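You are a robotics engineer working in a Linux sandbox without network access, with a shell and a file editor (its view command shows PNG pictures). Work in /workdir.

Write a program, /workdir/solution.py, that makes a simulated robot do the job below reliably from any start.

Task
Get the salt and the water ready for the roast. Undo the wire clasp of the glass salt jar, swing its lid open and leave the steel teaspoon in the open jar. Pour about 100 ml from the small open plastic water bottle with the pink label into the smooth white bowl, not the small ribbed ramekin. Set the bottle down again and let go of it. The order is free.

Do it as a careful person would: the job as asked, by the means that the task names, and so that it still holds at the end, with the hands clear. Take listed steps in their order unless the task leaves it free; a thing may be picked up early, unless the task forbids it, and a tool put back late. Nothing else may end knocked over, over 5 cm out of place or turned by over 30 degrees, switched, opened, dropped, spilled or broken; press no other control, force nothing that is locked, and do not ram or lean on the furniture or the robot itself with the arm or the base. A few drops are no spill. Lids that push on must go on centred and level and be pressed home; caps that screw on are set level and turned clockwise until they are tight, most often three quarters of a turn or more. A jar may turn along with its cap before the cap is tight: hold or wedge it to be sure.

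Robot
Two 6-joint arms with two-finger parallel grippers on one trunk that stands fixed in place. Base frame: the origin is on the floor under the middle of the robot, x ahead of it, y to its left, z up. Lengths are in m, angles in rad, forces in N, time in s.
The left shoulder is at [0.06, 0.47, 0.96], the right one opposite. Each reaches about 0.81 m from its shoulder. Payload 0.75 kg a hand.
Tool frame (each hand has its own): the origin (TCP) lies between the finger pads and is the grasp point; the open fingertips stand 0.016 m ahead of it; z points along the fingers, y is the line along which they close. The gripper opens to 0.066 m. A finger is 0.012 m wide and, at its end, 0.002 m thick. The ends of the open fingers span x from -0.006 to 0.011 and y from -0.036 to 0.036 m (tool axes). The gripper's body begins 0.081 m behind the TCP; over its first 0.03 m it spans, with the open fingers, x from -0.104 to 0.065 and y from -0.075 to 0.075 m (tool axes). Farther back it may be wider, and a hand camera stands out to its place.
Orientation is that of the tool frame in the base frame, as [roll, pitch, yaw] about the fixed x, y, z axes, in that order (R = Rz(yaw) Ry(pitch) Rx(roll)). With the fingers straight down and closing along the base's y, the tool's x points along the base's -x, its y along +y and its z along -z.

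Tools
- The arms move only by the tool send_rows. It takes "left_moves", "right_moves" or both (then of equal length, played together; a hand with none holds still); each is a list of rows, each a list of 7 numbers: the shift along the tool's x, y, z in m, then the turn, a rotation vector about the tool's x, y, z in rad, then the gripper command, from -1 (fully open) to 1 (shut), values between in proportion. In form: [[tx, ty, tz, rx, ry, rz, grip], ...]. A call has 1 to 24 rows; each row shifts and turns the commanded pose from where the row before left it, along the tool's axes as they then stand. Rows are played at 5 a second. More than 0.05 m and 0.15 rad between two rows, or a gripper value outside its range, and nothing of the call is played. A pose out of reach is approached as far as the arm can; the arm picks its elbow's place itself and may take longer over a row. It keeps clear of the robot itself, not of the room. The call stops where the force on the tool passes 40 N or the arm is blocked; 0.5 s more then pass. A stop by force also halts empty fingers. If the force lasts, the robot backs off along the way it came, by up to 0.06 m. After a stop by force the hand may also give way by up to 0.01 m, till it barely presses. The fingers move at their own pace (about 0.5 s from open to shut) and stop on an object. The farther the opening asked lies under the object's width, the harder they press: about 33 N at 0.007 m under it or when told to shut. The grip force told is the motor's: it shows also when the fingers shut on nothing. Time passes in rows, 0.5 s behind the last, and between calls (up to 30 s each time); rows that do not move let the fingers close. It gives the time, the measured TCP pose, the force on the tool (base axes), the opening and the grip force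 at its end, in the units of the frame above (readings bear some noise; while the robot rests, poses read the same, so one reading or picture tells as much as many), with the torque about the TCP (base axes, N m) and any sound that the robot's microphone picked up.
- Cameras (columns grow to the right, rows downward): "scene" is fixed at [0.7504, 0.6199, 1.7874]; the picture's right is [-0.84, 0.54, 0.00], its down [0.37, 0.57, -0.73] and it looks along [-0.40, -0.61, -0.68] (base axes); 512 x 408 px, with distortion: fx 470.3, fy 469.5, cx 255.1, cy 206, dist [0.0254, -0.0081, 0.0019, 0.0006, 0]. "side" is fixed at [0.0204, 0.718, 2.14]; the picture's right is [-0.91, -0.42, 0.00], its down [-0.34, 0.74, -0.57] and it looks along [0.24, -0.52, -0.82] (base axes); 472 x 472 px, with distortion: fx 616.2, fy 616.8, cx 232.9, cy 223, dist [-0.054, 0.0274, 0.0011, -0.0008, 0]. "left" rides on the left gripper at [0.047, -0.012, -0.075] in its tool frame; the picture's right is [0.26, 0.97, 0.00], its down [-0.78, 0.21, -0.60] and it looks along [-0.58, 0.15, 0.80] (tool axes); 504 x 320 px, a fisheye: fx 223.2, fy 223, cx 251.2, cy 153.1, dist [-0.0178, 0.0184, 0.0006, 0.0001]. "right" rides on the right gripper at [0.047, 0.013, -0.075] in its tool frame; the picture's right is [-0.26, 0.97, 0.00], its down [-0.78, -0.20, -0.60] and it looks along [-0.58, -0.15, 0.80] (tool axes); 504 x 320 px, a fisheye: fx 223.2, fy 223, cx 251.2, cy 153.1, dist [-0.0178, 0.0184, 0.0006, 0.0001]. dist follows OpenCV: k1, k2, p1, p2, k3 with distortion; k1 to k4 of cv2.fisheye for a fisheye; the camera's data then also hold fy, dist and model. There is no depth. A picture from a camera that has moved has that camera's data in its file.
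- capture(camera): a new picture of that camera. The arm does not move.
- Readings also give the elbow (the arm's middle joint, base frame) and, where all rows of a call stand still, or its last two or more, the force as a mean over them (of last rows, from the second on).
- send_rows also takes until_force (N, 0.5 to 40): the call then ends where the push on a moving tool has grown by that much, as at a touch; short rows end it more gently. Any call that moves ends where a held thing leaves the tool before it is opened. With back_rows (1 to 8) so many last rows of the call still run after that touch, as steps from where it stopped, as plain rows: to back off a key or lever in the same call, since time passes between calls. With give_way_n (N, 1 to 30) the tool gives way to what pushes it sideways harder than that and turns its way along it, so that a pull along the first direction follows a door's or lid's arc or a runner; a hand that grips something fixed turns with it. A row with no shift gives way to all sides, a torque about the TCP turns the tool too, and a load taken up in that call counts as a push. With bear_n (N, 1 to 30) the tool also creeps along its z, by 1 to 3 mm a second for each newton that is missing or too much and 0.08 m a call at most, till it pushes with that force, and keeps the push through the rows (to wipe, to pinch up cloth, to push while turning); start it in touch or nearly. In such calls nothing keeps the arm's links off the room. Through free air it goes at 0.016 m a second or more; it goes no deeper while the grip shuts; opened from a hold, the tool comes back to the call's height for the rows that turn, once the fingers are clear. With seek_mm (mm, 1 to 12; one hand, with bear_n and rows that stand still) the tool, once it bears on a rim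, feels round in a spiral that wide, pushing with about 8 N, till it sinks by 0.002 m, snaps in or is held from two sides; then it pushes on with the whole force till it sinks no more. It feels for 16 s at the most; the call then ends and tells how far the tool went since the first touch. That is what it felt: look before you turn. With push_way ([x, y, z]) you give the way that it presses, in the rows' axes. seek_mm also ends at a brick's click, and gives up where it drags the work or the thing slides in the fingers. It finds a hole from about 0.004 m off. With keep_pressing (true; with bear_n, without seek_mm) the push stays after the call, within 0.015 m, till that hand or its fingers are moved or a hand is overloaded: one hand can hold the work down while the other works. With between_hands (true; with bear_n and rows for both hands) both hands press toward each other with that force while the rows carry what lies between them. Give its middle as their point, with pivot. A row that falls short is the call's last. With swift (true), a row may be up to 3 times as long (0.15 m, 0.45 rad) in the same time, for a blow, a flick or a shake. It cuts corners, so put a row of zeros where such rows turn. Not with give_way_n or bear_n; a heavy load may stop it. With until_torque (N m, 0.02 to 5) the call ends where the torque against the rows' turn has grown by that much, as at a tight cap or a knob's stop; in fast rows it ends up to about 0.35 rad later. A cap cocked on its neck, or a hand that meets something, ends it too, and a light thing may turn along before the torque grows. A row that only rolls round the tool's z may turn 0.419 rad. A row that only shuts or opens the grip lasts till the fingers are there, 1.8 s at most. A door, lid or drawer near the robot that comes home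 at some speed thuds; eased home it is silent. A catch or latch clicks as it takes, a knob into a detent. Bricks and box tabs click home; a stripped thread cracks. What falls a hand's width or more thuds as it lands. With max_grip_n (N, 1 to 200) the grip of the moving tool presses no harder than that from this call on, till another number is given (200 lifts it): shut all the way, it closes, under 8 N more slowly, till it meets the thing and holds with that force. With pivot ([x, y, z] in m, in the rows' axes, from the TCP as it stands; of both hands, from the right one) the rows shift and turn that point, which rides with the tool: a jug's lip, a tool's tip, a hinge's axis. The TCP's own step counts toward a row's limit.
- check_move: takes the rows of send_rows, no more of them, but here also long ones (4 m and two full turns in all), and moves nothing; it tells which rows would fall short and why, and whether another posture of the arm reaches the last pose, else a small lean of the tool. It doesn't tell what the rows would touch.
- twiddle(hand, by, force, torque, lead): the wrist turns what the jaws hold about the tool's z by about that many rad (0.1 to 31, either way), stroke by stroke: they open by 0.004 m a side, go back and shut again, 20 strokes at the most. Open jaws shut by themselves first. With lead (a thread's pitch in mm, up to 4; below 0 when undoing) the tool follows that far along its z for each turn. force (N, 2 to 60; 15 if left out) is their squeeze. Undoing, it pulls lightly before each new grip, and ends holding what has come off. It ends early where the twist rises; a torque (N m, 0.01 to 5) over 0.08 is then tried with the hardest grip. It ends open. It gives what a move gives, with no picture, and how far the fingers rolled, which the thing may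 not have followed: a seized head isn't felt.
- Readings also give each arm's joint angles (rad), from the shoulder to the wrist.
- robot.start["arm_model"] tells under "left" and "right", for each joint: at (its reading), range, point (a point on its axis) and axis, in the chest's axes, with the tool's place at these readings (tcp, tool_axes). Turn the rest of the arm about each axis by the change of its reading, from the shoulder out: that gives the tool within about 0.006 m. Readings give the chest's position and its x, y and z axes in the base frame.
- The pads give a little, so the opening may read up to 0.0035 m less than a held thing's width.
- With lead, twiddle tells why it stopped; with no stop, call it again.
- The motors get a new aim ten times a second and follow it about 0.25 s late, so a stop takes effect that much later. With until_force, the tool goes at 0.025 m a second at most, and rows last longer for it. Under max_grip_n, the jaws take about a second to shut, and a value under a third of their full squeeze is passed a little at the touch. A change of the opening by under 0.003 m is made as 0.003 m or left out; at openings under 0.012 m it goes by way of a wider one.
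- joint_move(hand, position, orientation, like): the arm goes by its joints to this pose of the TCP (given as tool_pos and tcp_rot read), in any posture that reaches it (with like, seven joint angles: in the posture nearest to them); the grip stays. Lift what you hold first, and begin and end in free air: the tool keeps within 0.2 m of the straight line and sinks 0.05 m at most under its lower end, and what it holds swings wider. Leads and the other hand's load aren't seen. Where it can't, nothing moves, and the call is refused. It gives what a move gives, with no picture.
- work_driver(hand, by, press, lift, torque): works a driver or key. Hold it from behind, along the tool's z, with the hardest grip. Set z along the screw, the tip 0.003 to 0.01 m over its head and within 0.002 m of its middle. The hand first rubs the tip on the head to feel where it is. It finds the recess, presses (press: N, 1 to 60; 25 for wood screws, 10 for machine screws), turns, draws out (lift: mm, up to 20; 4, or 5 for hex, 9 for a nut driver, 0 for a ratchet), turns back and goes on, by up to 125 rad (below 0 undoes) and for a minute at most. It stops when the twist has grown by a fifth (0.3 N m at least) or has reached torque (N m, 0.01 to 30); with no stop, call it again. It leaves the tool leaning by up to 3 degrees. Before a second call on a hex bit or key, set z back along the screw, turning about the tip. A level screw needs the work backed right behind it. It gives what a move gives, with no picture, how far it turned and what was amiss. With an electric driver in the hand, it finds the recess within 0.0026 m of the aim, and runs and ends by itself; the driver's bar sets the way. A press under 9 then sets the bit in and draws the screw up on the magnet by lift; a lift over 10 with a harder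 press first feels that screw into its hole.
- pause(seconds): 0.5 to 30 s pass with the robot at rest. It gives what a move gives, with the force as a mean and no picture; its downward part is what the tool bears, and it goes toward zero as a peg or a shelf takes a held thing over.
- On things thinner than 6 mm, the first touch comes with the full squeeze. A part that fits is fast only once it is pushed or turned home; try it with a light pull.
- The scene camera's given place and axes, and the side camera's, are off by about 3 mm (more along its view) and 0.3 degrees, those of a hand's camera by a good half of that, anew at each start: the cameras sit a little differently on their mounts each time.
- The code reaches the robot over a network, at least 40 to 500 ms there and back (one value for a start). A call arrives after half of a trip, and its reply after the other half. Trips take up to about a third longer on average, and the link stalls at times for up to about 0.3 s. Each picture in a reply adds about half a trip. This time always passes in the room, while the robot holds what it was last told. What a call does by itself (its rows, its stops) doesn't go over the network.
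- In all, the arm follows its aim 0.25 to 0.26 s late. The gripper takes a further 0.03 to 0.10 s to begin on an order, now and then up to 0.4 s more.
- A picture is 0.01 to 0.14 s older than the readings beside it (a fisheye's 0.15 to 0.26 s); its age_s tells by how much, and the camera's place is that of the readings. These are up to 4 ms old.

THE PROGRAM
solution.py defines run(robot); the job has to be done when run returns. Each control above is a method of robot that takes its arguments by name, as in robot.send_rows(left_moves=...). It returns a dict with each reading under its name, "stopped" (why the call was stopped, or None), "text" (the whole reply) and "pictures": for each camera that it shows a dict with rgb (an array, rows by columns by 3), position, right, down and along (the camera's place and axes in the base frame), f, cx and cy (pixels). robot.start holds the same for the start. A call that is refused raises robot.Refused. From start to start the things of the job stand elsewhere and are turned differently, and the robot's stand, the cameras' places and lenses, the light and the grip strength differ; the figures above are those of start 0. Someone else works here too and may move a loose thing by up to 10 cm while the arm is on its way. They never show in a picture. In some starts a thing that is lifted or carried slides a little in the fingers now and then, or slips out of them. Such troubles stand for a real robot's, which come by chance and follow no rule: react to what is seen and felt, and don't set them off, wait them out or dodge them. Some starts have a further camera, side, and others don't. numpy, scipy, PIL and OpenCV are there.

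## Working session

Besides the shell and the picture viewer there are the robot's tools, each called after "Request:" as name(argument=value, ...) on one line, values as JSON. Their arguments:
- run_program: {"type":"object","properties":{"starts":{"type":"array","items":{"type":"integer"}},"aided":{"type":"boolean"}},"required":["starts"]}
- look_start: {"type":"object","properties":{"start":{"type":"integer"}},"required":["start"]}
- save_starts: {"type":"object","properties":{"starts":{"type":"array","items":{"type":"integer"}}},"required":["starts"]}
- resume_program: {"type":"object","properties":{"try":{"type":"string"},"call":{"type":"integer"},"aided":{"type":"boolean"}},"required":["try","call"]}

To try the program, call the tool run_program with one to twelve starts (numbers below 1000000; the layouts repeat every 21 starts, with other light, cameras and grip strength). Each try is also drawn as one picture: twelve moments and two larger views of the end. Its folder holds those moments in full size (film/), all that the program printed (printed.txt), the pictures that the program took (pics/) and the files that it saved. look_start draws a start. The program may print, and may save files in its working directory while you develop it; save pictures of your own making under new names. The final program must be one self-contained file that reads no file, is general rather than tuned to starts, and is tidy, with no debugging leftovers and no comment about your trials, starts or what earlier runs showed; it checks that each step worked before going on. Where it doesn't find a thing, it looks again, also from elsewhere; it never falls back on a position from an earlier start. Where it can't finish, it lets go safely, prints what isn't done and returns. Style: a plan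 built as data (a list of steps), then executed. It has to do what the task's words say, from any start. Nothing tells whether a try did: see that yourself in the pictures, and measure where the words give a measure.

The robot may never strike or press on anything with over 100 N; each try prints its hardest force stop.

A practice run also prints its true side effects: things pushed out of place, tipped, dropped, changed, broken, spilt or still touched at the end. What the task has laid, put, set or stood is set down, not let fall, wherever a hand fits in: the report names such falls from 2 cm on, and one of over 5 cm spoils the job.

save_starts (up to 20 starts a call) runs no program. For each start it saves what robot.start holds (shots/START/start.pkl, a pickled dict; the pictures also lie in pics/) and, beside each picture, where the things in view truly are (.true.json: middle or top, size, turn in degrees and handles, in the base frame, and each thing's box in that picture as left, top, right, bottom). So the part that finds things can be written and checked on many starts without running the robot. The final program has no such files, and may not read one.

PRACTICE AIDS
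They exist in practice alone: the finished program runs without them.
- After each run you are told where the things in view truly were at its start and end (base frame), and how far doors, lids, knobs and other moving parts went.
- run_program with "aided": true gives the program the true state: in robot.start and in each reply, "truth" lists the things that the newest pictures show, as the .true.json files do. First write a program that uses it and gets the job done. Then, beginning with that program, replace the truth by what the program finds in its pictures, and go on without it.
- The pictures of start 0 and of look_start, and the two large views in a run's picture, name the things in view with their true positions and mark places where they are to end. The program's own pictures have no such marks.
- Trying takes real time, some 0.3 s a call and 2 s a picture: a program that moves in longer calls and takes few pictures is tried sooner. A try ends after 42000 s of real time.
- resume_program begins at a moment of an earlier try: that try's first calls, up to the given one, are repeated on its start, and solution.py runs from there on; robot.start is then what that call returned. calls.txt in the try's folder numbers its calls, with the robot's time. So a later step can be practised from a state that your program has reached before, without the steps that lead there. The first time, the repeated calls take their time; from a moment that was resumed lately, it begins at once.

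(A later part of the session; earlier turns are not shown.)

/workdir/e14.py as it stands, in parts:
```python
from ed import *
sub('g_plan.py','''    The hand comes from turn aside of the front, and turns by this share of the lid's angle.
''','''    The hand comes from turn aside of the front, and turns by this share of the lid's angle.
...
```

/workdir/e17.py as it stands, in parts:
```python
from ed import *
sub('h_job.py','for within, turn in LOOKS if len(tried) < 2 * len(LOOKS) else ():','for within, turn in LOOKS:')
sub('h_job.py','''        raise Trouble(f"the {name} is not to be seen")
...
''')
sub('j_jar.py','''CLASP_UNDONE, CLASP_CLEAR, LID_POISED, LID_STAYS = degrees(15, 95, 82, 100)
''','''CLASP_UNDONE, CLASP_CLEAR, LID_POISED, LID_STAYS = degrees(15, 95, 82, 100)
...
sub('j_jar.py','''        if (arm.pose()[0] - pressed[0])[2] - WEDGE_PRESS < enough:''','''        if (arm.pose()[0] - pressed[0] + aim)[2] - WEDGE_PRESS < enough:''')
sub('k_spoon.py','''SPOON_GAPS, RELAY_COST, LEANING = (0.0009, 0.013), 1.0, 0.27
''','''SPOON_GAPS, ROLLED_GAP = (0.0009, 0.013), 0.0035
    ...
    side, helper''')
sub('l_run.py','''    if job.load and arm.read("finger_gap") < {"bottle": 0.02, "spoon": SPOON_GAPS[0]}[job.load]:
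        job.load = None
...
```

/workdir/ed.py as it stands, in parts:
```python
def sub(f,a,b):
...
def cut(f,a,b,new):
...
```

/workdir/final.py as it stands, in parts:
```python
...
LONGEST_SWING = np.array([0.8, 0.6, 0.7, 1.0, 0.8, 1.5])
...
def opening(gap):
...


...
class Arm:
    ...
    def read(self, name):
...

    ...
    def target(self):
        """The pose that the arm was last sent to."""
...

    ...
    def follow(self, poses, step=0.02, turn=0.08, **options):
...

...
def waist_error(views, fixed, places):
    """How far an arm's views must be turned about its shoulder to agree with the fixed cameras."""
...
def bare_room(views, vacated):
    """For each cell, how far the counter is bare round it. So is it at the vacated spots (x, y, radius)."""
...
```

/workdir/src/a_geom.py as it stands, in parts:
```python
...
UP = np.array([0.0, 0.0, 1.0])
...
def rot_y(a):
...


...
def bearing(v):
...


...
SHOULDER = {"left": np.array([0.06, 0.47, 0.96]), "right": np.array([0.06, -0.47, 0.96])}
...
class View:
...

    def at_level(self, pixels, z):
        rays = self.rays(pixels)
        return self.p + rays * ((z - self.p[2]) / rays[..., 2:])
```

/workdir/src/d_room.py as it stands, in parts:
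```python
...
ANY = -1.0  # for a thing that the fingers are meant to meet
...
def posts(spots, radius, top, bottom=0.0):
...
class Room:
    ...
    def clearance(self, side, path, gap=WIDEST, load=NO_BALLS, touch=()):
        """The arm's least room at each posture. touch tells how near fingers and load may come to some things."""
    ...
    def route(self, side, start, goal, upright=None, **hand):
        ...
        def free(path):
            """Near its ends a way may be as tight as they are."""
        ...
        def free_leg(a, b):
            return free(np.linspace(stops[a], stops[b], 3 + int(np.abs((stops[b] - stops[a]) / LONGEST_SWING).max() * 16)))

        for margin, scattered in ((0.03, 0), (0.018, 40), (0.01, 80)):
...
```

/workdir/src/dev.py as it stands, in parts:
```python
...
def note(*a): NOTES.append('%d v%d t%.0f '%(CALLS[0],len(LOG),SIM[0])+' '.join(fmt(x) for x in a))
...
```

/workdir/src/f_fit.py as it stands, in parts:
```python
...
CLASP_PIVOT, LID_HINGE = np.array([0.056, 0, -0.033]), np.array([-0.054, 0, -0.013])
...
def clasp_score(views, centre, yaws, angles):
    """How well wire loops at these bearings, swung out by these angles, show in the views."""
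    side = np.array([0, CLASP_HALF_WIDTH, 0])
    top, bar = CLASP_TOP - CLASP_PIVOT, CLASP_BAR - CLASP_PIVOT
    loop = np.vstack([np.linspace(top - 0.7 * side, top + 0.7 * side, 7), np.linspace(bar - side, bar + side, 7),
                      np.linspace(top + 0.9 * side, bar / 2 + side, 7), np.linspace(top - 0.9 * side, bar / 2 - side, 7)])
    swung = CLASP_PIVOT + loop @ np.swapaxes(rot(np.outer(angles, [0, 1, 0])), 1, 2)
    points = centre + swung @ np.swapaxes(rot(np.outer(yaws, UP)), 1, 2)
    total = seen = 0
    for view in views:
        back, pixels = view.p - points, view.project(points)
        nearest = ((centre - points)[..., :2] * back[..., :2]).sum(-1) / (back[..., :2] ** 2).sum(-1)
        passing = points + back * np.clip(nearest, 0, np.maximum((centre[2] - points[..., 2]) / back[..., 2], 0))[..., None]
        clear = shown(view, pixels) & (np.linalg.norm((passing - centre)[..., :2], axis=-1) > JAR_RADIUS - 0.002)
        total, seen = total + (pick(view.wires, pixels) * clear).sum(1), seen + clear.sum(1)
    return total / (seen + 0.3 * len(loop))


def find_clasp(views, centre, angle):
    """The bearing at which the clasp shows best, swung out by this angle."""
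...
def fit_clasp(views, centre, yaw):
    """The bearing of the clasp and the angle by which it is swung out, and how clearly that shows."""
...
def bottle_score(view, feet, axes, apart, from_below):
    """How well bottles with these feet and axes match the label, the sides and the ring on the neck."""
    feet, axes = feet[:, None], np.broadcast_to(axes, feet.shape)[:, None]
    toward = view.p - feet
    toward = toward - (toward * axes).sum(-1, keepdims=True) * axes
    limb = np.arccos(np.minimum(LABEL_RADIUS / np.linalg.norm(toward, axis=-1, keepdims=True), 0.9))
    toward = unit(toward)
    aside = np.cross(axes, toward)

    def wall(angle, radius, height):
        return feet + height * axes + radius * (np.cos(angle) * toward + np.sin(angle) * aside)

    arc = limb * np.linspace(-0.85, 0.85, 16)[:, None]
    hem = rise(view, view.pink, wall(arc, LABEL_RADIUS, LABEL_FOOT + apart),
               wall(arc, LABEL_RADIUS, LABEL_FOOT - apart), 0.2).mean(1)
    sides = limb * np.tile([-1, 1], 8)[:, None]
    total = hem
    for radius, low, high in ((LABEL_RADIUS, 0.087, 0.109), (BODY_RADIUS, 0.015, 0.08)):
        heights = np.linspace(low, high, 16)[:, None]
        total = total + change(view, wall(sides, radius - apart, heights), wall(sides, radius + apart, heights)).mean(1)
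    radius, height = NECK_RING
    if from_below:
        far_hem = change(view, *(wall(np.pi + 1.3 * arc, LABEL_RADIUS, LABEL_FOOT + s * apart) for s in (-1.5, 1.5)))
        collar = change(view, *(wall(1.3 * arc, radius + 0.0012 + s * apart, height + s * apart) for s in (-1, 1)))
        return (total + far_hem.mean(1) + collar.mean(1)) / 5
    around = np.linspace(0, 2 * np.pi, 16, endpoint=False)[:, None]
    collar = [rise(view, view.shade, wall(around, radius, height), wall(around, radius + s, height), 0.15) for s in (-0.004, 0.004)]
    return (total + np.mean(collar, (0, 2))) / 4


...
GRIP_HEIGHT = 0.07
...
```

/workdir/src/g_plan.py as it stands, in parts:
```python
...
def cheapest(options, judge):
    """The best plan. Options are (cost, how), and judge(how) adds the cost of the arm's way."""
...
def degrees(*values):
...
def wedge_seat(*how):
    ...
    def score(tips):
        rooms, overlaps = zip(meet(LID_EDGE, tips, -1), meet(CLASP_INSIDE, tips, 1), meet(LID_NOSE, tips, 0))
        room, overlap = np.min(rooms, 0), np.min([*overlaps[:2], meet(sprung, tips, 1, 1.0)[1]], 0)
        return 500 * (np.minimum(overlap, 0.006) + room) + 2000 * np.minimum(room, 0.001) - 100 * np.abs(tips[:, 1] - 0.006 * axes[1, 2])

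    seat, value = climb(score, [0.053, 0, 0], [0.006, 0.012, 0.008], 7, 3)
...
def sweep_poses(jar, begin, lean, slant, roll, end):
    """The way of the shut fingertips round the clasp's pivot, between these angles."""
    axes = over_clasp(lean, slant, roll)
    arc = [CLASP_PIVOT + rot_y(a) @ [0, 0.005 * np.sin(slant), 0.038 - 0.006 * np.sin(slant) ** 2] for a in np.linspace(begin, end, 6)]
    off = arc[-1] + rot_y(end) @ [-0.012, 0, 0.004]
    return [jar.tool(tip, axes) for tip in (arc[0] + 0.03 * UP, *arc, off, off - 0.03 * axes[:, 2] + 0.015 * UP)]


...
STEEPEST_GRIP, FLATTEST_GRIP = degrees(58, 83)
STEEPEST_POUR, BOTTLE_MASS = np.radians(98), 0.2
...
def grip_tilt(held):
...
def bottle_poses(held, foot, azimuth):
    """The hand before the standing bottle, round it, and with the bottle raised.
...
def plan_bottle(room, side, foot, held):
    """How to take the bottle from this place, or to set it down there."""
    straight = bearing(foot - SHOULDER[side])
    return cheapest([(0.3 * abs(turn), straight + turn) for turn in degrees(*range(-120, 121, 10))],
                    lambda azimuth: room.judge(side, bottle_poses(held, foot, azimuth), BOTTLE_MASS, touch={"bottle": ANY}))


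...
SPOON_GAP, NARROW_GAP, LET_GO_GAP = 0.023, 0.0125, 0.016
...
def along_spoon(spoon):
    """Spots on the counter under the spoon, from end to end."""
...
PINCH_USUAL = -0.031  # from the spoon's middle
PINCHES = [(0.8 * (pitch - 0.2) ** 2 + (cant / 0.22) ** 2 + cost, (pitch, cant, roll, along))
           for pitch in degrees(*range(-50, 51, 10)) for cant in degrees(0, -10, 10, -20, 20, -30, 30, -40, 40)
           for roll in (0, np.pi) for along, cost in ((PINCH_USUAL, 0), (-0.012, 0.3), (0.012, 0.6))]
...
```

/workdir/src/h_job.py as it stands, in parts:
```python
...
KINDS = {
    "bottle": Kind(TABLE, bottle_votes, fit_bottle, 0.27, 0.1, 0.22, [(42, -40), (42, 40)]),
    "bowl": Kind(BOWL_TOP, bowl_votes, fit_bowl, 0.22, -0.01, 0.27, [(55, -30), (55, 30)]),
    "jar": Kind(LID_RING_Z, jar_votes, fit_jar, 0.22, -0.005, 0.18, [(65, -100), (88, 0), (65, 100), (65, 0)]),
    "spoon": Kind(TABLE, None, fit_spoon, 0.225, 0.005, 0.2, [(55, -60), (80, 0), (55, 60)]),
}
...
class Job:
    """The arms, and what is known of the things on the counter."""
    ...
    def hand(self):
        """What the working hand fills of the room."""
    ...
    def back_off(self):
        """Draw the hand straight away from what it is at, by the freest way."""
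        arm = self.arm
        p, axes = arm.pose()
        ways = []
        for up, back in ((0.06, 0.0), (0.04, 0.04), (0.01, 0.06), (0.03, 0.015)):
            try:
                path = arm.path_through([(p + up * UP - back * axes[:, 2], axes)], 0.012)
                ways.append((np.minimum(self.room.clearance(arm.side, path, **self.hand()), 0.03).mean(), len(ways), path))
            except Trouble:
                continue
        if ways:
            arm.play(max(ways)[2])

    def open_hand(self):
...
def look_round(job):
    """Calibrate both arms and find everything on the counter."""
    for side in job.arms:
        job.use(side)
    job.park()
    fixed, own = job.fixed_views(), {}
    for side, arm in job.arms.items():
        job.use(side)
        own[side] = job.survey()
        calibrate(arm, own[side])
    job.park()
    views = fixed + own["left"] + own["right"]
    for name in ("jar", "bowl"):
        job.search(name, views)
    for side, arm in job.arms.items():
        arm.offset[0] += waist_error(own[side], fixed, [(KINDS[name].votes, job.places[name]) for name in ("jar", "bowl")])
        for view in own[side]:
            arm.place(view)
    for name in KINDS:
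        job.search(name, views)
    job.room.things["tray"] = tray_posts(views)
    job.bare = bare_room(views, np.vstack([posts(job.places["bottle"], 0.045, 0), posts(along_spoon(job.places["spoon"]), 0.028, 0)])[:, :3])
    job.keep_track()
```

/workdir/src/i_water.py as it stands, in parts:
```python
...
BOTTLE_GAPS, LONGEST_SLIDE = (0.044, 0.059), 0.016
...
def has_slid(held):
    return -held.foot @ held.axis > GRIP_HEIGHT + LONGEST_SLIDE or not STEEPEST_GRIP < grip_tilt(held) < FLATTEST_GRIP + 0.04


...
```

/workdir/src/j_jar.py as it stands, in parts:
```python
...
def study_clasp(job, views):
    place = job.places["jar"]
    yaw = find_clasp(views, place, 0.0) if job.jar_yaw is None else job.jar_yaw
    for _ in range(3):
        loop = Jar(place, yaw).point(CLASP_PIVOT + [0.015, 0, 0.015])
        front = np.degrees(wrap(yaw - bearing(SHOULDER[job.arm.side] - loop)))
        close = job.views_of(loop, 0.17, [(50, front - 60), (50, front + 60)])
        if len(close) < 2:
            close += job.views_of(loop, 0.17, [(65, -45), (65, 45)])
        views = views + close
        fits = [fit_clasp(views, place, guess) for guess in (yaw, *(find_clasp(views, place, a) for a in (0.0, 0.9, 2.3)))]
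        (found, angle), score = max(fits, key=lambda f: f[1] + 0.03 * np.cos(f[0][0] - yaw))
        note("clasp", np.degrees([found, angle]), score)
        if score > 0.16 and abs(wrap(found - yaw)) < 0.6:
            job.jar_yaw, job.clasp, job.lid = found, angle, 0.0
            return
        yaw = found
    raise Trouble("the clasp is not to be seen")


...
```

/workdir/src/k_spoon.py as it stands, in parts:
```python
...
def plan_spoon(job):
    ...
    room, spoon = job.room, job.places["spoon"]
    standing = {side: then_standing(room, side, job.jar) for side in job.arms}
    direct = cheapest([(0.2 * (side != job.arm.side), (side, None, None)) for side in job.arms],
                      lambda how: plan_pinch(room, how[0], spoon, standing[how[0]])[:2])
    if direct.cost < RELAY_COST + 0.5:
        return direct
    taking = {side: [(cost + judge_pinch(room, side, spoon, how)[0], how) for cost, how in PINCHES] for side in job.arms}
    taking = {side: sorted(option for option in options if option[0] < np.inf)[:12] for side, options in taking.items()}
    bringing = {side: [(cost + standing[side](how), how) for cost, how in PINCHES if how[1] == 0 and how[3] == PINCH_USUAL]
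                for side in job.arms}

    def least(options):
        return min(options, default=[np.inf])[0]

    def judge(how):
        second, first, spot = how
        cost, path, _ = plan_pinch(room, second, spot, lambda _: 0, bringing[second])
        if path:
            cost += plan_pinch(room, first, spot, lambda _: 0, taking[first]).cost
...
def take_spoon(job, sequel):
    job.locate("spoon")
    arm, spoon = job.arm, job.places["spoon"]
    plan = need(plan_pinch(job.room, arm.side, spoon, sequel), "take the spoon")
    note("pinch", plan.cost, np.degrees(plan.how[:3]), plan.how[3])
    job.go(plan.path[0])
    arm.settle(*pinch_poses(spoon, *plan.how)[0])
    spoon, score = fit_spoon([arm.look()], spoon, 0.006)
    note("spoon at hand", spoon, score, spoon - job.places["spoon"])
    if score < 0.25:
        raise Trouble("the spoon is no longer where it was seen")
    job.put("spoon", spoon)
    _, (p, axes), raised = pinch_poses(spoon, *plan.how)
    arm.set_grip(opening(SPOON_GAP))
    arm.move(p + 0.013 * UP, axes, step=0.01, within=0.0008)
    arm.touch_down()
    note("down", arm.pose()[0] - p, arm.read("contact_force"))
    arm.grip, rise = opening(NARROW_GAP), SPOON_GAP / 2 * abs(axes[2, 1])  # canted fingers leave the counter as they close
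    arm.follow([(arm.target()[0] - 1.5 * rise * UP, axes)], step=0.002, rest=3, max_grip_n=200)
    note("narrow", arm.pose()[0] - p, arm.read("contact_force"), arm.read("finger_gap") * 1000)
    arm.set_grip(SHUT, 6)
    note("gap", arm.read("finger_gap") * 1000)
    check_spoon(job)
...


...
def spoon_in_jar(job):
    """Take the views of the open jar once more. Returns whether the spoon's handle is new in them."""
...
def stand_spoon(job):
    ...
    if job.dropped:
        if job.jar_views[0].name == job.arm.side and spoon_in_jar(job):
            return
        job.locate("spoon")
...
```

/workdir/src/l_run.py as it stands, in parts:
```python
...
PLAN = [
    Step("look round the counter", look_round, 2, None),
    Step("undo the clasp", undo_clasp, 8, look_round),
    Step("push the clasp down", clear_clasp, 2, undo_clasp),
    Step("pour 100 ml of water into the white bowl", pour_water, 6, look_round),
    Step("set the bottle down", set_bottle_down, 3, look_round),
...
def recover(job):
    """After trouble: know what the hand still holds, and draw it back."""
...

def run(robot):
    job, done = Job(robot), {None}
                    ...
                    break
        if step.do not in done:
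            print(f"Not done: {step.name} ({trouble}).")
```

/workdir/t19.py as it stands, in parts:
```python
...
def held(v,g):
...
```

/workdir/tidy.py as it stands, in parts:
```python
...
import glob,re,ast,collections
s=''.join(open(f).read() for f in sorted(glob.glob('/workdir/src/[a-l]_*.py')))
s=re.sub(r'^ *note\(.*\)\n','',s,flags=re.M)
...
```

```bash
cd /workdir; cat > e18.py <<'E'
from ed import *
import re
sub('a_geom.py','''
    def at_level(self, pixels, z):
        rays = self.rays(pixels)
        return self.p + rays * ((z - self.p[2]) / rays[..., 2:])
''','')
sub('d_room.py','''            return free(np.linspace(stops[a], stops[b], 3 + int(np.abs((stops[b] - stops[a]) / LONGEST_SWING).max() * 16)))
''','''            swings = np.abs((stops[b] - stops[a]) / LONGEST_SWING).max()
            return free(np.linspace(stops[a], stops[b], 3 + int(16 * swings)))
''')
sub('f_fit.py','''        passing = points + back * np.clip(nearest, 0, np.maximum((centre[2] - points[..., 2]) / back[..., 2], 0))[..., None]
''','''        to_top = np.maximum((centre[2] - points[..., 2]) / back[..., 2], 0)
        passing = points + back * np.clip(nearest, 0, to_top)[..., None]
''')
sub('f_fit.py''',''' height), 0.15) for s in (-0.004, 0.004)]''',''' height), 0.15)
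              for s in (-0.004, 0.004)]''') if 0 else None
sub('f_fit.py',''' height), 0.15) for s in (-0.004, 0.004)]''',''' height), 0.15)
              for s in (-0.004, 0.004)]''')
sub('g_plan.py','''        return 500 * (np.minimum(overlap, 0.006) + room) + 2000 * np.minimum(room, 0.001) - 100 * np.abs(tips[:, 1] - 0.006 * axes[1, 2])
''','''        off_middle = np.abs(tips[:, 1] - 0.006 * axes[1, 2])
        return 500 * (np.minimum(overlap, 0.006) + room) + 2000 * np.minimum(room, 0.001) - 100 * off_middle
''')
sub('g_plan.py','''    arc = [CLASP_PIVOT + rot_y(a) @ [0, 0.005 * np.sin(slant), 0.038 - 0.006 * np.sin(slant) ** 2] for a in np.linspace(begin, end, 6)]
''','''    spoke = [0, 0.005 * np.sin(slant), 0.038 - 0.006 * np.sin(slant) ** 2]
    arc = [CLASP_PIVOT + rot_y(a) @ spoke for a in np.linspace(begin, end, 6)]
''')
sub('g_plan.py','''    straight = bearing(foot - SHOULDER[side])
    return cheapest([(0.3 * abs(turn), straight + turn) for turn in degrees(*range(-120, 121, 10))],
                    lambda azimuth: room.judge(side, bottle_poses(held, foot, azimuth), BOTTLE_MASS, touch={"bottle": ANY}))
''','''    def judge(azimuth):
        return room.judge(side, bottle_poses(held, foot, azimuth), BOTTLE_MASS, touch={"bottle": ANY})

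    straight = bearing(foot - SHOULDER[side])
    return cheapest([(0.3 * abs(turn), straight + turn) for turn in degrees(*range(-120, 121, 10))], judge)
''')
sub('h_job.py','''                ways.append((np.minimum(self.room.clearance(arm.side, path, **self.hand()), 0.03).mean(), len(ways), path))
            except Trouble:
                continue
''','''            except Trouble:
                continue
            room = self.room.clearance(arm.side, path, **self.hand())
            ways.append((np.minimum(room, 0.03).mean(), len(ways), path))
''')
sub('h_job.py','''    for side, arm in job.arms.items():
        arm.offset[0] += waist_error(own[side], fixed, [(KINDS[name].votes, job.places[name]) for name in ("jar", "bowl")])
''','''    landmarks = [(KINDS[name].votes, job.places[name]) for name in ("jar", "bowl")]
    for side, arm in job.arms.items():
        arm.offset[0] += waist_error(own[side], fixed, landmarks)
''')
sub('h_job.py','''    job.bare = bare_room(views, np.vstack([posts(job.places["bottle"], 0.045, 0), posts(along_spoon(job.places["spoon"]), 0.028, 0)])[:, :3])
''','''    vacated = np.vstack([posts(job.places["bottle"], 0.045, 0), posts(along_spoon(job.places["spoon"]), 0.028, 0)])
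    job.bare = bare_room(views, vacated[:, :3])
''')
sub('i_water.py','''    return -held.foot @ held.axis > GRIP_HEIGHT + LONGEST_SLIDE or not STEEPEST_GRIP < grip_tilt(held) < FLATTEST_GRIP + 0.04
''','''    return (-held.foot @ held.axis > GRIP_HEIGHT + LONGEST_SLIDE
            or not STEEPEST_GRIP < grip_tilt(held) < FLATTEST_GRIP + 0.04)
''')
sub('j_jar.py','''        fits = [fit_clasp(views, place, guess) for guess in (yaw, *(find_clasp(views, place, a) for a in (0.0, 0.9, 2.3)))]
''','''        guesses = [yaw, *(find_clasp(views, place, angle) for angle in (0.0, 0.9, 2.3))]
        fits = [fit_clasp(views, place, guess) for guess in guesses]
''')
sub('k_spoon.py','''    bringing = {side: [(cost + standing[side](how), how) for cost, how in PINCHES if how[1] == 0 and how[3] == PINCH_USUAL]
                for side in job.arms}
''','''    plain = [(cost, how) for cost, how in PINCHES if how[1] == 0 and how[3] == PINCH_USUAL]
    bringing = {side: [(cost + standing[side](how), how) for cost, how in plain] for side in job.arms}
''')
sub('k_spoon.py','''    arm.grip, rise = opening(NARROW_GAP), SPOON_GAP / 2 * abs(axes[2, 1])  # canted fingers leave the counter as they close
    arm.follow([(arm.target()[0] - 1.5 * rise * UP''','''    arm.grip = opening(NARROW_GAP)
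    lift = SPOON_GAP / 2 * abs(axes[2, 1])  # canted fingers leave the counter as they close
    arm.follow([(arm.target()[0] - 1.5 * lift * UP''')
sub('k_spoon.py','''        if job.jar_views[0].name == job.arm.side and spoon_in_jar(job):
''','''        over_jar = np.linalg.norm(job.places["spoon"][:2] - job.places["jar"][:2]) < 0.09
        if over_jar and job.jar_views[0].name == job.arm.side and spoon_in_jar(job):
''')
cut('l_run.py','def run(robot):','        if step.do not in done:','''def carry_out(job, step):
    """Try a step till it has worked. Returns whether it has."""
    for _ in range(step.tries):
        try:
            note("STEP", step.name)
            step.do(job)
            return True
        except (Trouble, job.robot.Refused) as trouble:
            note("TROUBLE", trouble)
            print(f"Trying to {step.name}: {trouble}.")
            recover(job)
            if isinstance(trouble, Missing):
                break
    return False


def run(robot):
    job, done = Job(robot), {None}
    for step in PLAN:
        if step.needs in done and carry_out(job, step):
            done.add(step.do)
''')
sub('l_run.py','''        if step.do not in done:
            print(f"Not done: {step.name} ({trouble}).")''','''        else:
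            print(f"Not done: {step.name}.")''')
import glob
for f in sorted(glob.glob('/workdir/src/[a-l]_*.py')):
    s=open(f).read().strip('\n')+'\n'
    open(f,'w').write(s if 'a_geom' in f else '\n\n'+s)
E
sed -i "/^sub('f_fit.py''','''/,+1d" e18.py; python3 e18.py; python3 tidy.py; cat src/c_calib.py; sed -n '40,160p;215,$p' src/f_fit.py
```

```text
once: []
2358 lines; longest [121, 121, 122, 122, 122, 122, 122, 122] triple blanks 0


# ---------------------------------------------------------------- self-calibration

# What the open fingers hide of the right hand's picture, in focal lengths from its centre.
FINGER_SHADOWS = ([(-0.33, -0.19), (-0.25, -0.07), (-0.33, 0.65), (-0.36, 1.2), (-1.6, 1.2), (-1.6, 0.2),
                   (-1.0, 0.12), (-0.72, 0.11)],
                  [(0.27, -0.34), (0.29, -0.19), (0.61, 0.56), (0.8, 1.2), (1.6, 1.2), (1.6, -0.3),
                   (1.0, -0.29), (0.85, -0.25)])
# Corners of an open finger's inner face, in tool axes, and the edges between them.
PAD_CORNERS = np.array([[0.0095, 0.0332, 0.0171], [-0.0008, 0.0323, 0.0147], [-0.0252, 0.0391, -0.0523],
                        [0.0025, 0.0343, -0.0027], [-0.0164, 0.0393, -0.0556], [0.0099, 0.0389, -0.0425],
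                        [0.0169, 0.0397, -0.0558], [0.0205, 0.0347, -0.041]])
PAD_EDGES = [(0, 1), (1, 2), (3, 4), (3, 5), (4, 6), (0, 7)]
OFFSET_SPREAD = np.radians([0.4, 0.4, 0.4, 3.0, 3.0, 3.0])
MOUNT_TURN_SPREAD = np.radians([0.17, 0.17, 0.17])


def mask_hand(view):
    """Leave only what the lens shows beside the open fingers."""
    view.free[:] = 0
    cv2.circle(view.free, tuple(np.int32(view.centre)), int(1.09 * view.focus[0]), 1, -1)
    mirror = [1 if view.name == "right" else -1, 1]
    for outline in FINGER_SHADOWS:
        cv2.fillPoly(view.free, [np.int32(np.array(outline) * mirror * view.focus + view.centre)], 0)


def true_camera(view, offset, mount):
    read_p, read_axes = forward(view.name, view.joints)
    true_p, true_axes = forward(view.name, view.joints + offset)
    change = true_axes @ read_axes.T
    axes = change @ view.told[1]
    return true_p + change @ (view.told[0] - read_p) + true_axes @ mount[:3], axes @ rot(mount[3:])


def mount_shift(views):
    """How far the hand's camera sits from its told place, by where it sees the open fingers."""
    edges = np.mean([np.minimum(np.hypot(*np.gradient(blur(v.shade, 0.8))), 0.15) for v in views], 0)
    outline = np.vstack([np.linspace(PAD_CORNERS[i], PAD_CORNERS[j], 14)[2:-2] for i, j in PAD_EDGES])
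    outline = np.vstack([outline, outline * [1, -1, 1]])
    view = views[0]
    p, axes = forward(view.name, view.joints)
    told = np.mean([(v.told[0] - forward(v.name, v.joints)[0]) @ forward(v.name, v.joints)[1] for v in views], 0)
    view.p, view.axes = p + axes @ told, view.told[1]
    shift = np.zeros(3)
    for soft, reach in ((blur(edges, 2.0), 0.006), (blur(edges, 0.7), 0.0015)):
        shift, _ = climb(lambda s: pick(soft, view.project(p + (outline - s[:, None]) @ axes.T)).mean(1),
                         shift, [reach] * 3, 9, 3)
    return shift


def features(view):
    grey = cv2.cvtColor(view.rgb, cv2.COLOR_RGB2GRAY)
    points, looks = cv2.SIFT_create(1200, contrastThreshold=0.012).detectAndCompute(grey, view.free)
    if len(points) < 20:
        return np.zeros((0, 3)), np.zeros((0, 128))
    return view.sights(np.array([k.pt for k in points]) - 0.25), np.sqrt(looks / looks.sum(1, keepdims=True))


def common_sights(a, b, features_a, features_b):
    """Sights of the same spots in two views."""
    (sights_a, looks_a), (sights_b, looks_b) = features_a, features_b
    if min(len(sights_a), len(sights_b)) == 0:
        return sights_a[:0], sights_b[:0]
    alike = looks_a @ looks_b.T
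    planes = unit(np.cross(a.p - b.p, sights_b @ b.axes.T))
    alike[np.abs(sights_a @ a.axes.T @ planes.T) > 0.2] = 0
    each, best, back = np.arange(len(alike)), alike.argmax(1), alike.argmax(0)
    first = alike[each, best]
    alike[each, best] = 0
    keep = (back[best] == each) & (1 - first < 0.6 * (1 - alike.max(1)))
    return sights_a[keep], sights_b[best[keep]]


def calibrate(arm, views):
    """Find the arm's joint offsets from spots that its camera saw from several places."""
    found = [features(v) for v in views]
    pairs = [(i, j, *common_sights(views[i], views[j], found[i], found[j]))
             for i, j in itertools.combinations(range(len(views)), 2)
             if np.linalg.norm(views[i].p - views[j].p) > 0.03]
    pairs = [(i, j, a[::1 + len(a) // 80], b[::1 + len(a) // 80]) for i, j, a, b in pairs if len(a) >= 12]
    if len(pairs) < 4:
        raise Trouble(f"the {arm.side} camera sees too little to calibrate the arm")
    shift = mount_shift(views)

    def unknowns(x):
        return x[:6] * OFFSET_SPREAD, np.r_[shift, x[6:] * MOUNT_TURN_SPREAD]

    def misses(x):
        cameras = [true_camera(v, *unknowns(x)) for v in views]
        out = []
        for i, j, a, b in pairs:
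            line = unit(cameras[i][0] - cameras[j][0])
            across_a, across_b = np.cross(line, a @ cameras[i][1].T), np.cross(line, b @ cameras[j][1].T)
            size = np.sqrt((across_a**2).sum(1) + (across_b**2).sum(1))
            out.append(np.cross(across_a, across_b) @ line / size)
        return np.concatenate(out)

    def cost(x, scale):
        e = misses(x) / scale
        return np.r_[np.sign(e) * np.sqrt(np.log1p(e * e)) / 3, x]

    x = np.zeros(9)
    for scale in (0.03, 0.01, 0.004, 0.0025):
        x = least_squares(cost, x, args=(scale,), max_nfev=15).x
    arm.offset, arm.mount = unknowns(x)
    for view in views:
        arm.place(view)
    return np.median(np.abs(misses(x)))
    aside = apart * unit(np.cross((ends - starts)[..., None, :], view.p - line))
    return (np.minimum(change(view, line, line + aside), change(view, line, line - aside))
            - change(view, line + aside, line - aside) / 2).mean(-1)


def fit(score, start, reach):
    """Climb with wide pairs of points first, then with close ones."""
    rough, _ = climb(lambda g: score(g, 0.002), start, reach, 9, 2)
    return climb(lambda g: score(g, 0.0008), rough, np.array(reach) / 8, 5, 4)


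# The jar: its place is the middle of the pale ring on the shut lid.

def ring_score(views, centres, apart, radii=LID_RING, turn=np.eye(3)):
    """How well pale rings between these radii, turned so from level, show round the centres."""
    pale, dark = (centres[:, None] + np.vstack([circle((0, 0), radii[0] + s, 0), circle((0, 0), radii[1] - s, 0)])
                  @ np.swapaxes(turn, -1, -2) for s in (apart, -apart))
    return np.mean([rise(v, v.shade, pale, dark, 0.15).mean(1) for v in views], 0)


def rim_score(views, centres, apart):
    """The open jar is known by the thin dark line of its rim."""
    return -ring_score(views, centres + MOUTH, apart, RIM)


def fit_shut_jar(views, start, reach):
    return fit(functools.partial(ring_score, views), start, [reach, reach, reach * 2 / 3])


def fit_open_jar(views, start, reach):
    rough, _ = climb(lambda g: rim_score(views, g, 0.0015), start, [reach, reach, reach / 2], (17, 17, 5), 1)
    return climb(lambda g: rim_score(views, g, 0.001), rough, [0.003, 0.003, 0.006], 5, 4)


def fit_jar(views, start, reach=0.024):
    return max(fit_shut_jar(views, start, reach), fit_open_jar(views, start, reach), key=lambda found: found[1])


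def is_open(views, place):
    return rim_score(views, place[None], 0.001)[0] > ring_score(views, place[None], 0.001)[0]


# Points of the jar, from its place: x runs toward the clasp.
CLASP_PIVOT, LID_HINGE = np.array([0.056, 0, -0.033]), np.array([-0.054, 0, -0.013])
CLASP_TOP, CLASP_BAR, CLASP_HALF_WIDTH = np.array([0.06, 0, 0.009]), np.array([0.056, 0, -0.003]), 0.0115
SEAL_MIDDLE, SEAL = np.array([0.0, 0.0, -0.017]), (0.0385, 0.049)
JAR_RADIUS, LID_RADIUS, LID_TOP = 0.049, 0.046, 0.005
TOP_ENDS, BAR_ENDS, PIVOT_ENDS = (point + np.outer([-width, width], [0, CLASP_HALF_WIDTH, 0])
                                  for point, width in ((CLASP_TOP, 0.85), (CLASP_BAR, 1), (CLASP_PIVOT, 1)))
CLASP_WIRES = np.array([TOP_ENDS, BAR_ENDS, *zip(TOP_ENDS, BAR_ENDS), *zip(BAR_ENDS, PIVOT_ENDS)])


def seal_score(views, place, yaws, angles):
    """How well the white seal of a lid shows that is swung open by these angles."""
    turn, swing = rot(np.outer(yaws, UP)), rot(np.outer(angles, [0, -1, 0]))
    middle = LID_HINGE + swing @ (SEAL_MIDDLE - LID_HINGE)
    return ring_score(views, place + (turn @ middle[..., None])[..., 0], 0.0018, SEAL, turn @ swing)


def fit_lid(views, place):
    """The jar's bearing and the angle of its open lid, and how clearly that shows."""
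    rough, _ = climb(lambda g: seal_score(views, place, *g.T), [0, 1.75], [np.pi, 0.5], (91, 11), 1)
    return climb(lambda g: seal_score(views, place, *g.T), rough, [0.07, 0.1], 5, 3)


def clasp_score(views, centre, yaws, angles):
    """How well wire loops at these bearings, swung out by these angles, show in the views."""
    side = np.array([0, CLASP_HALF_WIDTH, 0])
    top, bar = CLASP_TOP - CLASP_PIVOT, CLASP_BAR - CLASP_PIVOT
    loop = np.vstack([np.linspace(top - 0.7 * side, top + 0.7 * side, 7), np.linspace(bar - side, bar + side, 7),
                      np.linspace(top + 0.9 * side, bar / 2 + side, 7), np.linspace(top - 0.9 * side, bar / 2 - side, 7)])
    swung = CLASP_PIVOT + loop @ np.swapaxes(rot(np.outer(angles, [0, 1, 0])), 1, 2)
    points = centre + swung @ np.swapaxes(rot(np.outer(yaws, UP)), 1, 2)
    total = seen = 0
    for view in views:
        back, pixels = view.p - points, view.project(points)
        nearest = ((centre - points)[..., :2] * back[..., :2]).sum(-1) / (back[..., :2] ** 2).sum(-1)
        to_top = np.maximum((centre[2] - points[..., 2]) / back[..., 2], 0)
        passing = points + back * np.clip(nearest, 0, to_top)[..., None]
        clear = shown(view, pixels) & (np.linalg.norm((passing - centre)[..., :2], axis=-1) > JAR_RADIUS - 0.002)
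        total, seen = total + (pick(view.wires, pixels) * clear).sum(1), seen + clear.sum(1)
    return total / (seen + 0.3 * len(loop))


def find_clasp(views, centre, angle):
    """The bearing at which the clasp shows best, swung out by this angle."""
    yaws = np.radians(np.arange(360.0))
    scores = clasp_score(views, centre, yaws, np.full(360, angle))
    return yaws[ndimage.gaussian_filter1d(scores, 1.5, mode="wrap").argmax()]


def fit_clasp(views, centre, yaw):
    """The bearing of the clasp and the angle by which it is swung out, and how clearly that shows."""
    return climb(lambda g: clasp_score(views, centre, *g.T), [yaw, 1.3], [0.2, 1.3], (11, 41), 2)


def swung(points, angle):
    """Points of the shut clasp, when it is swung out by this angle."""
    return CLASP_PIVOT + (points - CLASP_PIVOT) @ rot_y(angle).T


def fit_gap(view, jar, clasp):
    """The jar's place, moved across the line of sight till one close view shows the clasp and the lid there."""
    across = np.linalg.svd([jar.point(CLASP_BAR) - view.p])[2][1:]
    wires, front = jar.point(swung(CLASP_WIRES, clasp)), heading(jar.yaw + np.linspace(-0.8, 0.8, 24))

    def score(g):
        shifts = (g @ across)[:, None]
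        edges = [rise(view, view.shade, *(jar.place + shifts + (radius + s * inward) * front for s in (1, -1)), 0.15)
                 for radius, inward in zip(LID_RING, (0.001, -0.001))]
        return streak(view, wires[:, 0] + shifts, wires[:, 1] + shifts, 0.0022).mean(1) + np.mean(edges, (0, 2))

    best, value = climb(score, [0, 0], [0.005, 0.005], 11, 3)
    return jar.place + best @ across, value


# The bowl: its place is the middle of its rim.

def fit_bowl(views, start, reach=0.024):
    def score(centres, apart):
        inner, outer = (centres[:, None] + circle((0, 0), BOWL_RADIUS + s * apart, 0) for s in (-1.5, 1.5))
    aside = np.cross(axes, toward)

    def wall(angle, radius, height):
        return feet + height * axes + radius * (np.cos(angle) * toward + np.sin(angle) * aside)

    arc = limb * np.linspace(-0.85, 0.85, 16)[:, None]
    hem = rise(view, view.pink, wall(arc, LABEL_RADIUS, LABEL_FOOT + apart),
               wall(arc, LABEL_RADIUS, LABEL_FOOT - apart), 0.2).mean(1)
    sides = limb * np.tile([-1, 1], 8)[:, None]
    total = hem
    for radius, low, high in ((LABEL_RADIUS, 0.087, 0.109), (BODY_RADIUS, 0.015, 0.08)):
        heights = np.linspace(low, high, 16)[:, None]
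        total = total + change(view, wall(sides, radius - apart, heights), wall(sides, radius + apart, heights)).mean(1)
    radius, height = NECK_RING
    if from_below:
        far_hem = change(view, *(wall(np.pi + 1.3 * arc, LABEL_RADIUS, LABEL_FOOT + s * apart) for s in (-1.5, 1.5)))
        collar = change(view, *(wall(1.3 * arc, radius + 0.0012 + s * apart, height + s * apart) for s in (-1, 1)))
        return (total + far_hem.mean(1) + collar.mean(1)) / 5
    around = np.linspace(0, 2 * np.pi, 16, endpoint=False)[:, None]
    collar = [rise(view, view.shade, wall(around, radius, height), wall(around, radius + s, height), 0.15)
              for s in (-0.004, 0.004)]
    return (total + np.mean(collar, (0, 2))) / 4


def fit_bottle(views, start, reach=0.032):
    from_below = views[0].p[2] < start[2] + LABEL_FOOT
    return fit(lambda g, apart: np.mean([bottle_score(v, g, UP, apart, from_below) for v in views], 0),
               start, [reach, reach, reach / 2])


GRIP_HEIGHT = 0.07
Held = collections.namedtuple("Held", "foot axis")  # the bottle in tool axes


def fit_held(view, held):
    """How the bottle sits in the hand, sought near how it sat before."""
    p, axes = view.tool
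    ahead, aside = np.cross([0, 1, 0], held.axis), np.array([0, 1, 0])

    def bottles(g):
        axis = unit(held.axis + g[:, 3:] @ [ahead, aside])
        return held.foot + GRIP_HEIGHT * (held.axis - axis) + g[:, :3] @ [held.axis, aside, ahead], axis

    def score(g, apart):
        foot, axis = bottles(g)
        return bottle_score(view, p + foot @ axes.T, axis @ axes.T, apart, True) - g**2 @ [0, 0, 150, 0.5, 4]

    best, _ = climb(lambda g: score(g, 0.0015), [-0.012, 0, 0, 0, 0], [0.027, 0, 0.012, 0.24, 0], (19, 1, 9, 7, 1), 1)
    best, value = climb(lambda g: score(g, 0.0006), best, [0.003, 0.003, 0.003, 0.08, 0.04], 5, 4)
    return Held(*(part[0] for part in bottles(best[None]))), value


# The water: its surface is level, and the bottle's inside has this radius at these heights.

INSIDE = np.array([[0.001, 0.024], [0.005, 0.0273], [0.108, 0.0278], [0.113, 0.027], [0.122, 0.0235],
                   [0.137, 0.016], [0.147, 0.0113], [0.163, 0.0113]])
MOUTH_Z, MOUTH_RADIUS = INSIDE[-1]


def water_below(level, tilt):
    """The millilitres that lie below this level over the middle of the foot, in a bottle so tilted."""
    z = np.linspace(INSIDE[0, 0], MOUTH_Z, 163)
    r = np.interp(z, *INSIDE.T)
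    wet = np.clip((np.asarray(level)[..., None] - z * np.cos(tilt)) / (r * np.sin(tilt) + 1e-4), -1, 1)
    return (r * r * (np.arccos(-wet) + wet * np.sqrt(1 - wet * wet))).sum(-1) * (z[1] - z[0]) * 1e6


def water_kept(tilt):
    """The millilitres that stay in the bottle at this tilt."""
    return water_below(MOUTH_Z * np.cos(tilt) - MOUTH_RADIUS * np.sin(tilt), tilt)


def tilt_keeping(volume):
    tilts = np.radians(np.arange(100.0, 50.0, -1))
    return np.interp(volume, [water_kept(tilt) for tilt in tilts], tilts)


VOLUMES = np.arange(10.0, 291.0)


def water_line(view, held, far):
    """For each volume, how sharp an edge shows where its surface meets the near or far wall, and how much is seen."""
    p, axes = view.tool
    foot, axis = p + axes @ held.foot, axes @ held.axis
    eye = view.p - foot
    toward = eye - axis * (eye @ axis)
    limb, aside = np.arccos(BODY_RADIUS / np.linalg.norm(toward)), np.cross(axis, unit(toward))
    arc = np.linspace(-0.8, 0.8, 40)[:, None] * (np.pi - limb if far else limb) + np.pi * far
    wall = INSIDE[1, 1] * (np.cos(arc) * unit(toward) + np.sin(arc) * aside)
    inside = np.maximum(-2 * (wall * (toward - wall)).sum(1) / ((toward - wall) ** 2).sum(1), 0)
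    levels = np.linspace(-0.03, 0.17, 201)
    levels = np.interp(VOLUMES, water_below(levels, np.arccos(axis[2])), levels)[:, None]
    edges = []
    for lean in np.linspace(-0.05, 0.05, 9):
        z = (levels + lean * wall @ aside - wall[:, 2]) / axis[2]
        pixels = [view.project(foot + wall + (z + up / axis[2])[..., None] * axis)
                  for up in np.linspace(-0.0018, 0.0018, 4) * (1 + 0.6 * far)]
        seen = (z > 0.012) & (z + inside * (eye @ axis - z) < LABEL_FOOT - 0.003) & shown(view, pixels[0])
        if far:
            seen &= (levels < eye[2] - 0.004) & (z < LABEL_FOOT + 0.02)
        below, step, above = np.linalg.norm(np.diff([[pick(c, u) for c in view.colours] for u in pixels], axis=0), axis=1)
        beside = (below + above) / 2
        edges.append(((step - beside) / (step + beside + 0.08) * seen).mean(1))
    return np.max(edges, 0), seen.mean(1)


def water_volume(lines, least, most):
    """The volume that the lines of several views agree on, and by how much it beats any other."""
    edge, seen = np.sum([(ndimage.maximum_filter1d(edge, 7), seen) for edge, seen in lines], 0)
    scores = np.where((VOLUMES >= least) & (VOLUMES <= most), ndimage.uniform_filter1d(edge / (seen + 0.4), 7), 0)
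    volume = VOLUMES[scores.argmax()]
    return volume, scores.max() - scores[np.abs(VOLUMES - volume) > 12].max()
```

```bash
cd /workdir; python3 tidy.py | tail -5; cp final.py solution.py; python3 -c "import solution; print('ok')"; wc -l solution.py; tail -130 solution.py
```

```text
once: []
2358 lines; longest [121, 121, 122, 122, 122, 122, 122, 122] triple blanks 0
ok
2357 solution.py
    job.put("spoon", spot)
    check_spoon(job)
    arm.move(p + 0.008 * UP, axes, step=0.01)
    arm.follow([(p, axes)], step=0.003, rest=2)
    arm.set_grip(opening(SPOON_GAP), 4)
    job.load = None
    arm.move(*over, step=0.01, within=0.005)


def lower_spoon(job):
    """Stand the held spoon in the jar, once the jar is seen to be where it was."""
    arm = job.arm
    views = job.views_of(job.jar.point(MOUTH), 0.22, [(75, 0)])
    check_seat(job)
    if views and fit_open_jar(views, job.places["jar"], 0.008)[1] < 0.2:
        raise Trouble("the jar is no longer where it was seen")
    plan = need(plan_stand(job.room, arm.side, job.jar, job.held), "stand the spoon in the jar")
    (over, deep, down), away = stand_poses(job.held, job.jar, *plan.how)
    job.go(plan.path[0])
    arm.settle(*over)
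    check_seat(job)
    arm.move(*deep, step=0.01, within=0.003)
    arm.follow([down], step=0.005, rest=2)
    arm.set_grip(opening(LET_GO_GAP), 5)
    job.load = None
    arm.move(*away, step=0.01, within=0.005)


def spoon_in_jar(job):
    """Take the views of the open jar once more. Returns whether the spoon's handle is new in them."""
    arm, place, views = job.arm, job.places["jar"], []
    job.open_hand()
    for before in job.jar_views:
        job.go(before.joints + arm.offset)
        arm.settle(*before.tool, tries=1)
        views.append(arm.look())
    return fit_open_jar(views, place, 0.008)[1] > 0.2 and leaning_spoon(job.jar_views, views, place) > LEANING


def spoon_beside_jar(job):
    kind, views = KINDS["spoon"], job.survey()
    job.park()
    job.search("spoon", views + job.fixed_views(), job.places["jar"], 0.2)
    views = job.views_of(job.places["spoon"][:3], kind.distance, kind.directions)
    return bool(views) and fit_spoon(views, job.places["spoon"])[1] > 0.25


def stand_spoon(job):
    if job.load == "spoon":
        lay_spoon(job, job.places["spoon"])
    if job.dropped:
        over_jar = np.linalg.norm(job.places["spoon"][:2] - job.places["jar"][:2]) < 0.09
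        if over_jar and job.jar_views[0].name == job.arm.side and spoon_in_jar(job):
            return
        job.locate("spoon")
        job.dropped = False
    side, helper, spot = need(plan_spoon(job), "take the spoon to the jar").how
    if helper:
        job.use(helper)
        take_spoon(job, then_laying(job.room, helper, spot))
        lay_spoon(job, spot)
    job.use(side)
    if job.studied != side:
        study_jar(job)
    take_spoon(job, then_standing(job.room, side, job.jar))
    lower_spoon(job)
    job.room.things["spoon"] = posts(job.places["jar"], 0.06, job.places["jar"][2] + 0.025)
    if not spoon_in_jar(job):
        if spoon_beside_jar(job):
            del job.room.things["spoon"]
            raise Trouble("the spoon lies beside the jar")
        print("The spoon was let go in the jar and is not on the counter, but it does not show clearly.")


# ---------------------------------------------------------------- the plan

def clear_hands(job):
    set_bottle_down(job)
    if job.load == "spoon":
        lay_spoon(job, job.places["spoon"])
    job.park()


Step = collections.namedtuple("Step", "name do tries needs")
PLAN = [
    Step("look round the counter", look_round, 2, None),
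    Step("undo the clasp", undo_clasp, 8, look_round),
    Step("push the clasp down", clear_clasp, 2, undo_clasp),
    Step("pour 100 ml of water into the white bowl", pour_water, 6, look_round),
    Step("set the bottle down", set_bottle_down, 3, look_round),
    Step("swing the lid open", open_lid, 4, set_bottle_down),
    Step("leave the teaspoon in the jar", stand_spoon, 7, open_lid),
    Step("take the hands away", clear_hands, 3, None),
]


def recover(job):
    """After trouble: know what the hand still holds, and draw it back."""
    arm, job.studied = job.arm, None
    if job.load == "bottle" and arm.read("finger_gap") < 0.02:
        job.load = None
    if job.load == "spoon" and arm.read("finger_gap") < SPOON_GAPS[0]:
        job.load, job.dropped = None, True
        job.put("spoon", np.r_[arm.pose()[0][:2], job.places["spoon"][2:]])
    if job.load is None:
        arm.set_grip(OPEN if arm.read("finger_gap") > 0.04 else min(arm.grip, opening(SPOON_GAP)))
    job.back_off()


def carry_out(job, step):
    """Try a step till it has worked. Returns whether it has."""
    for _ in range(step.tries):
        try:
            step.do(job)
            return True
        except (Trouble, job.robot.Refused) as trouble:
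            print(f"Trying to {step.name}: {trouble}.")
            recover(job)
            if isinstance(trouble, Missing):
                break
    return False


def run(robot):
    job, done = Job(robot), {None}
    for step in PLAN:
        if step.needs in done and carry_out(job, step):
            done.add(step.do)
        else:
            print(f"Not done: {step.name}.")
```

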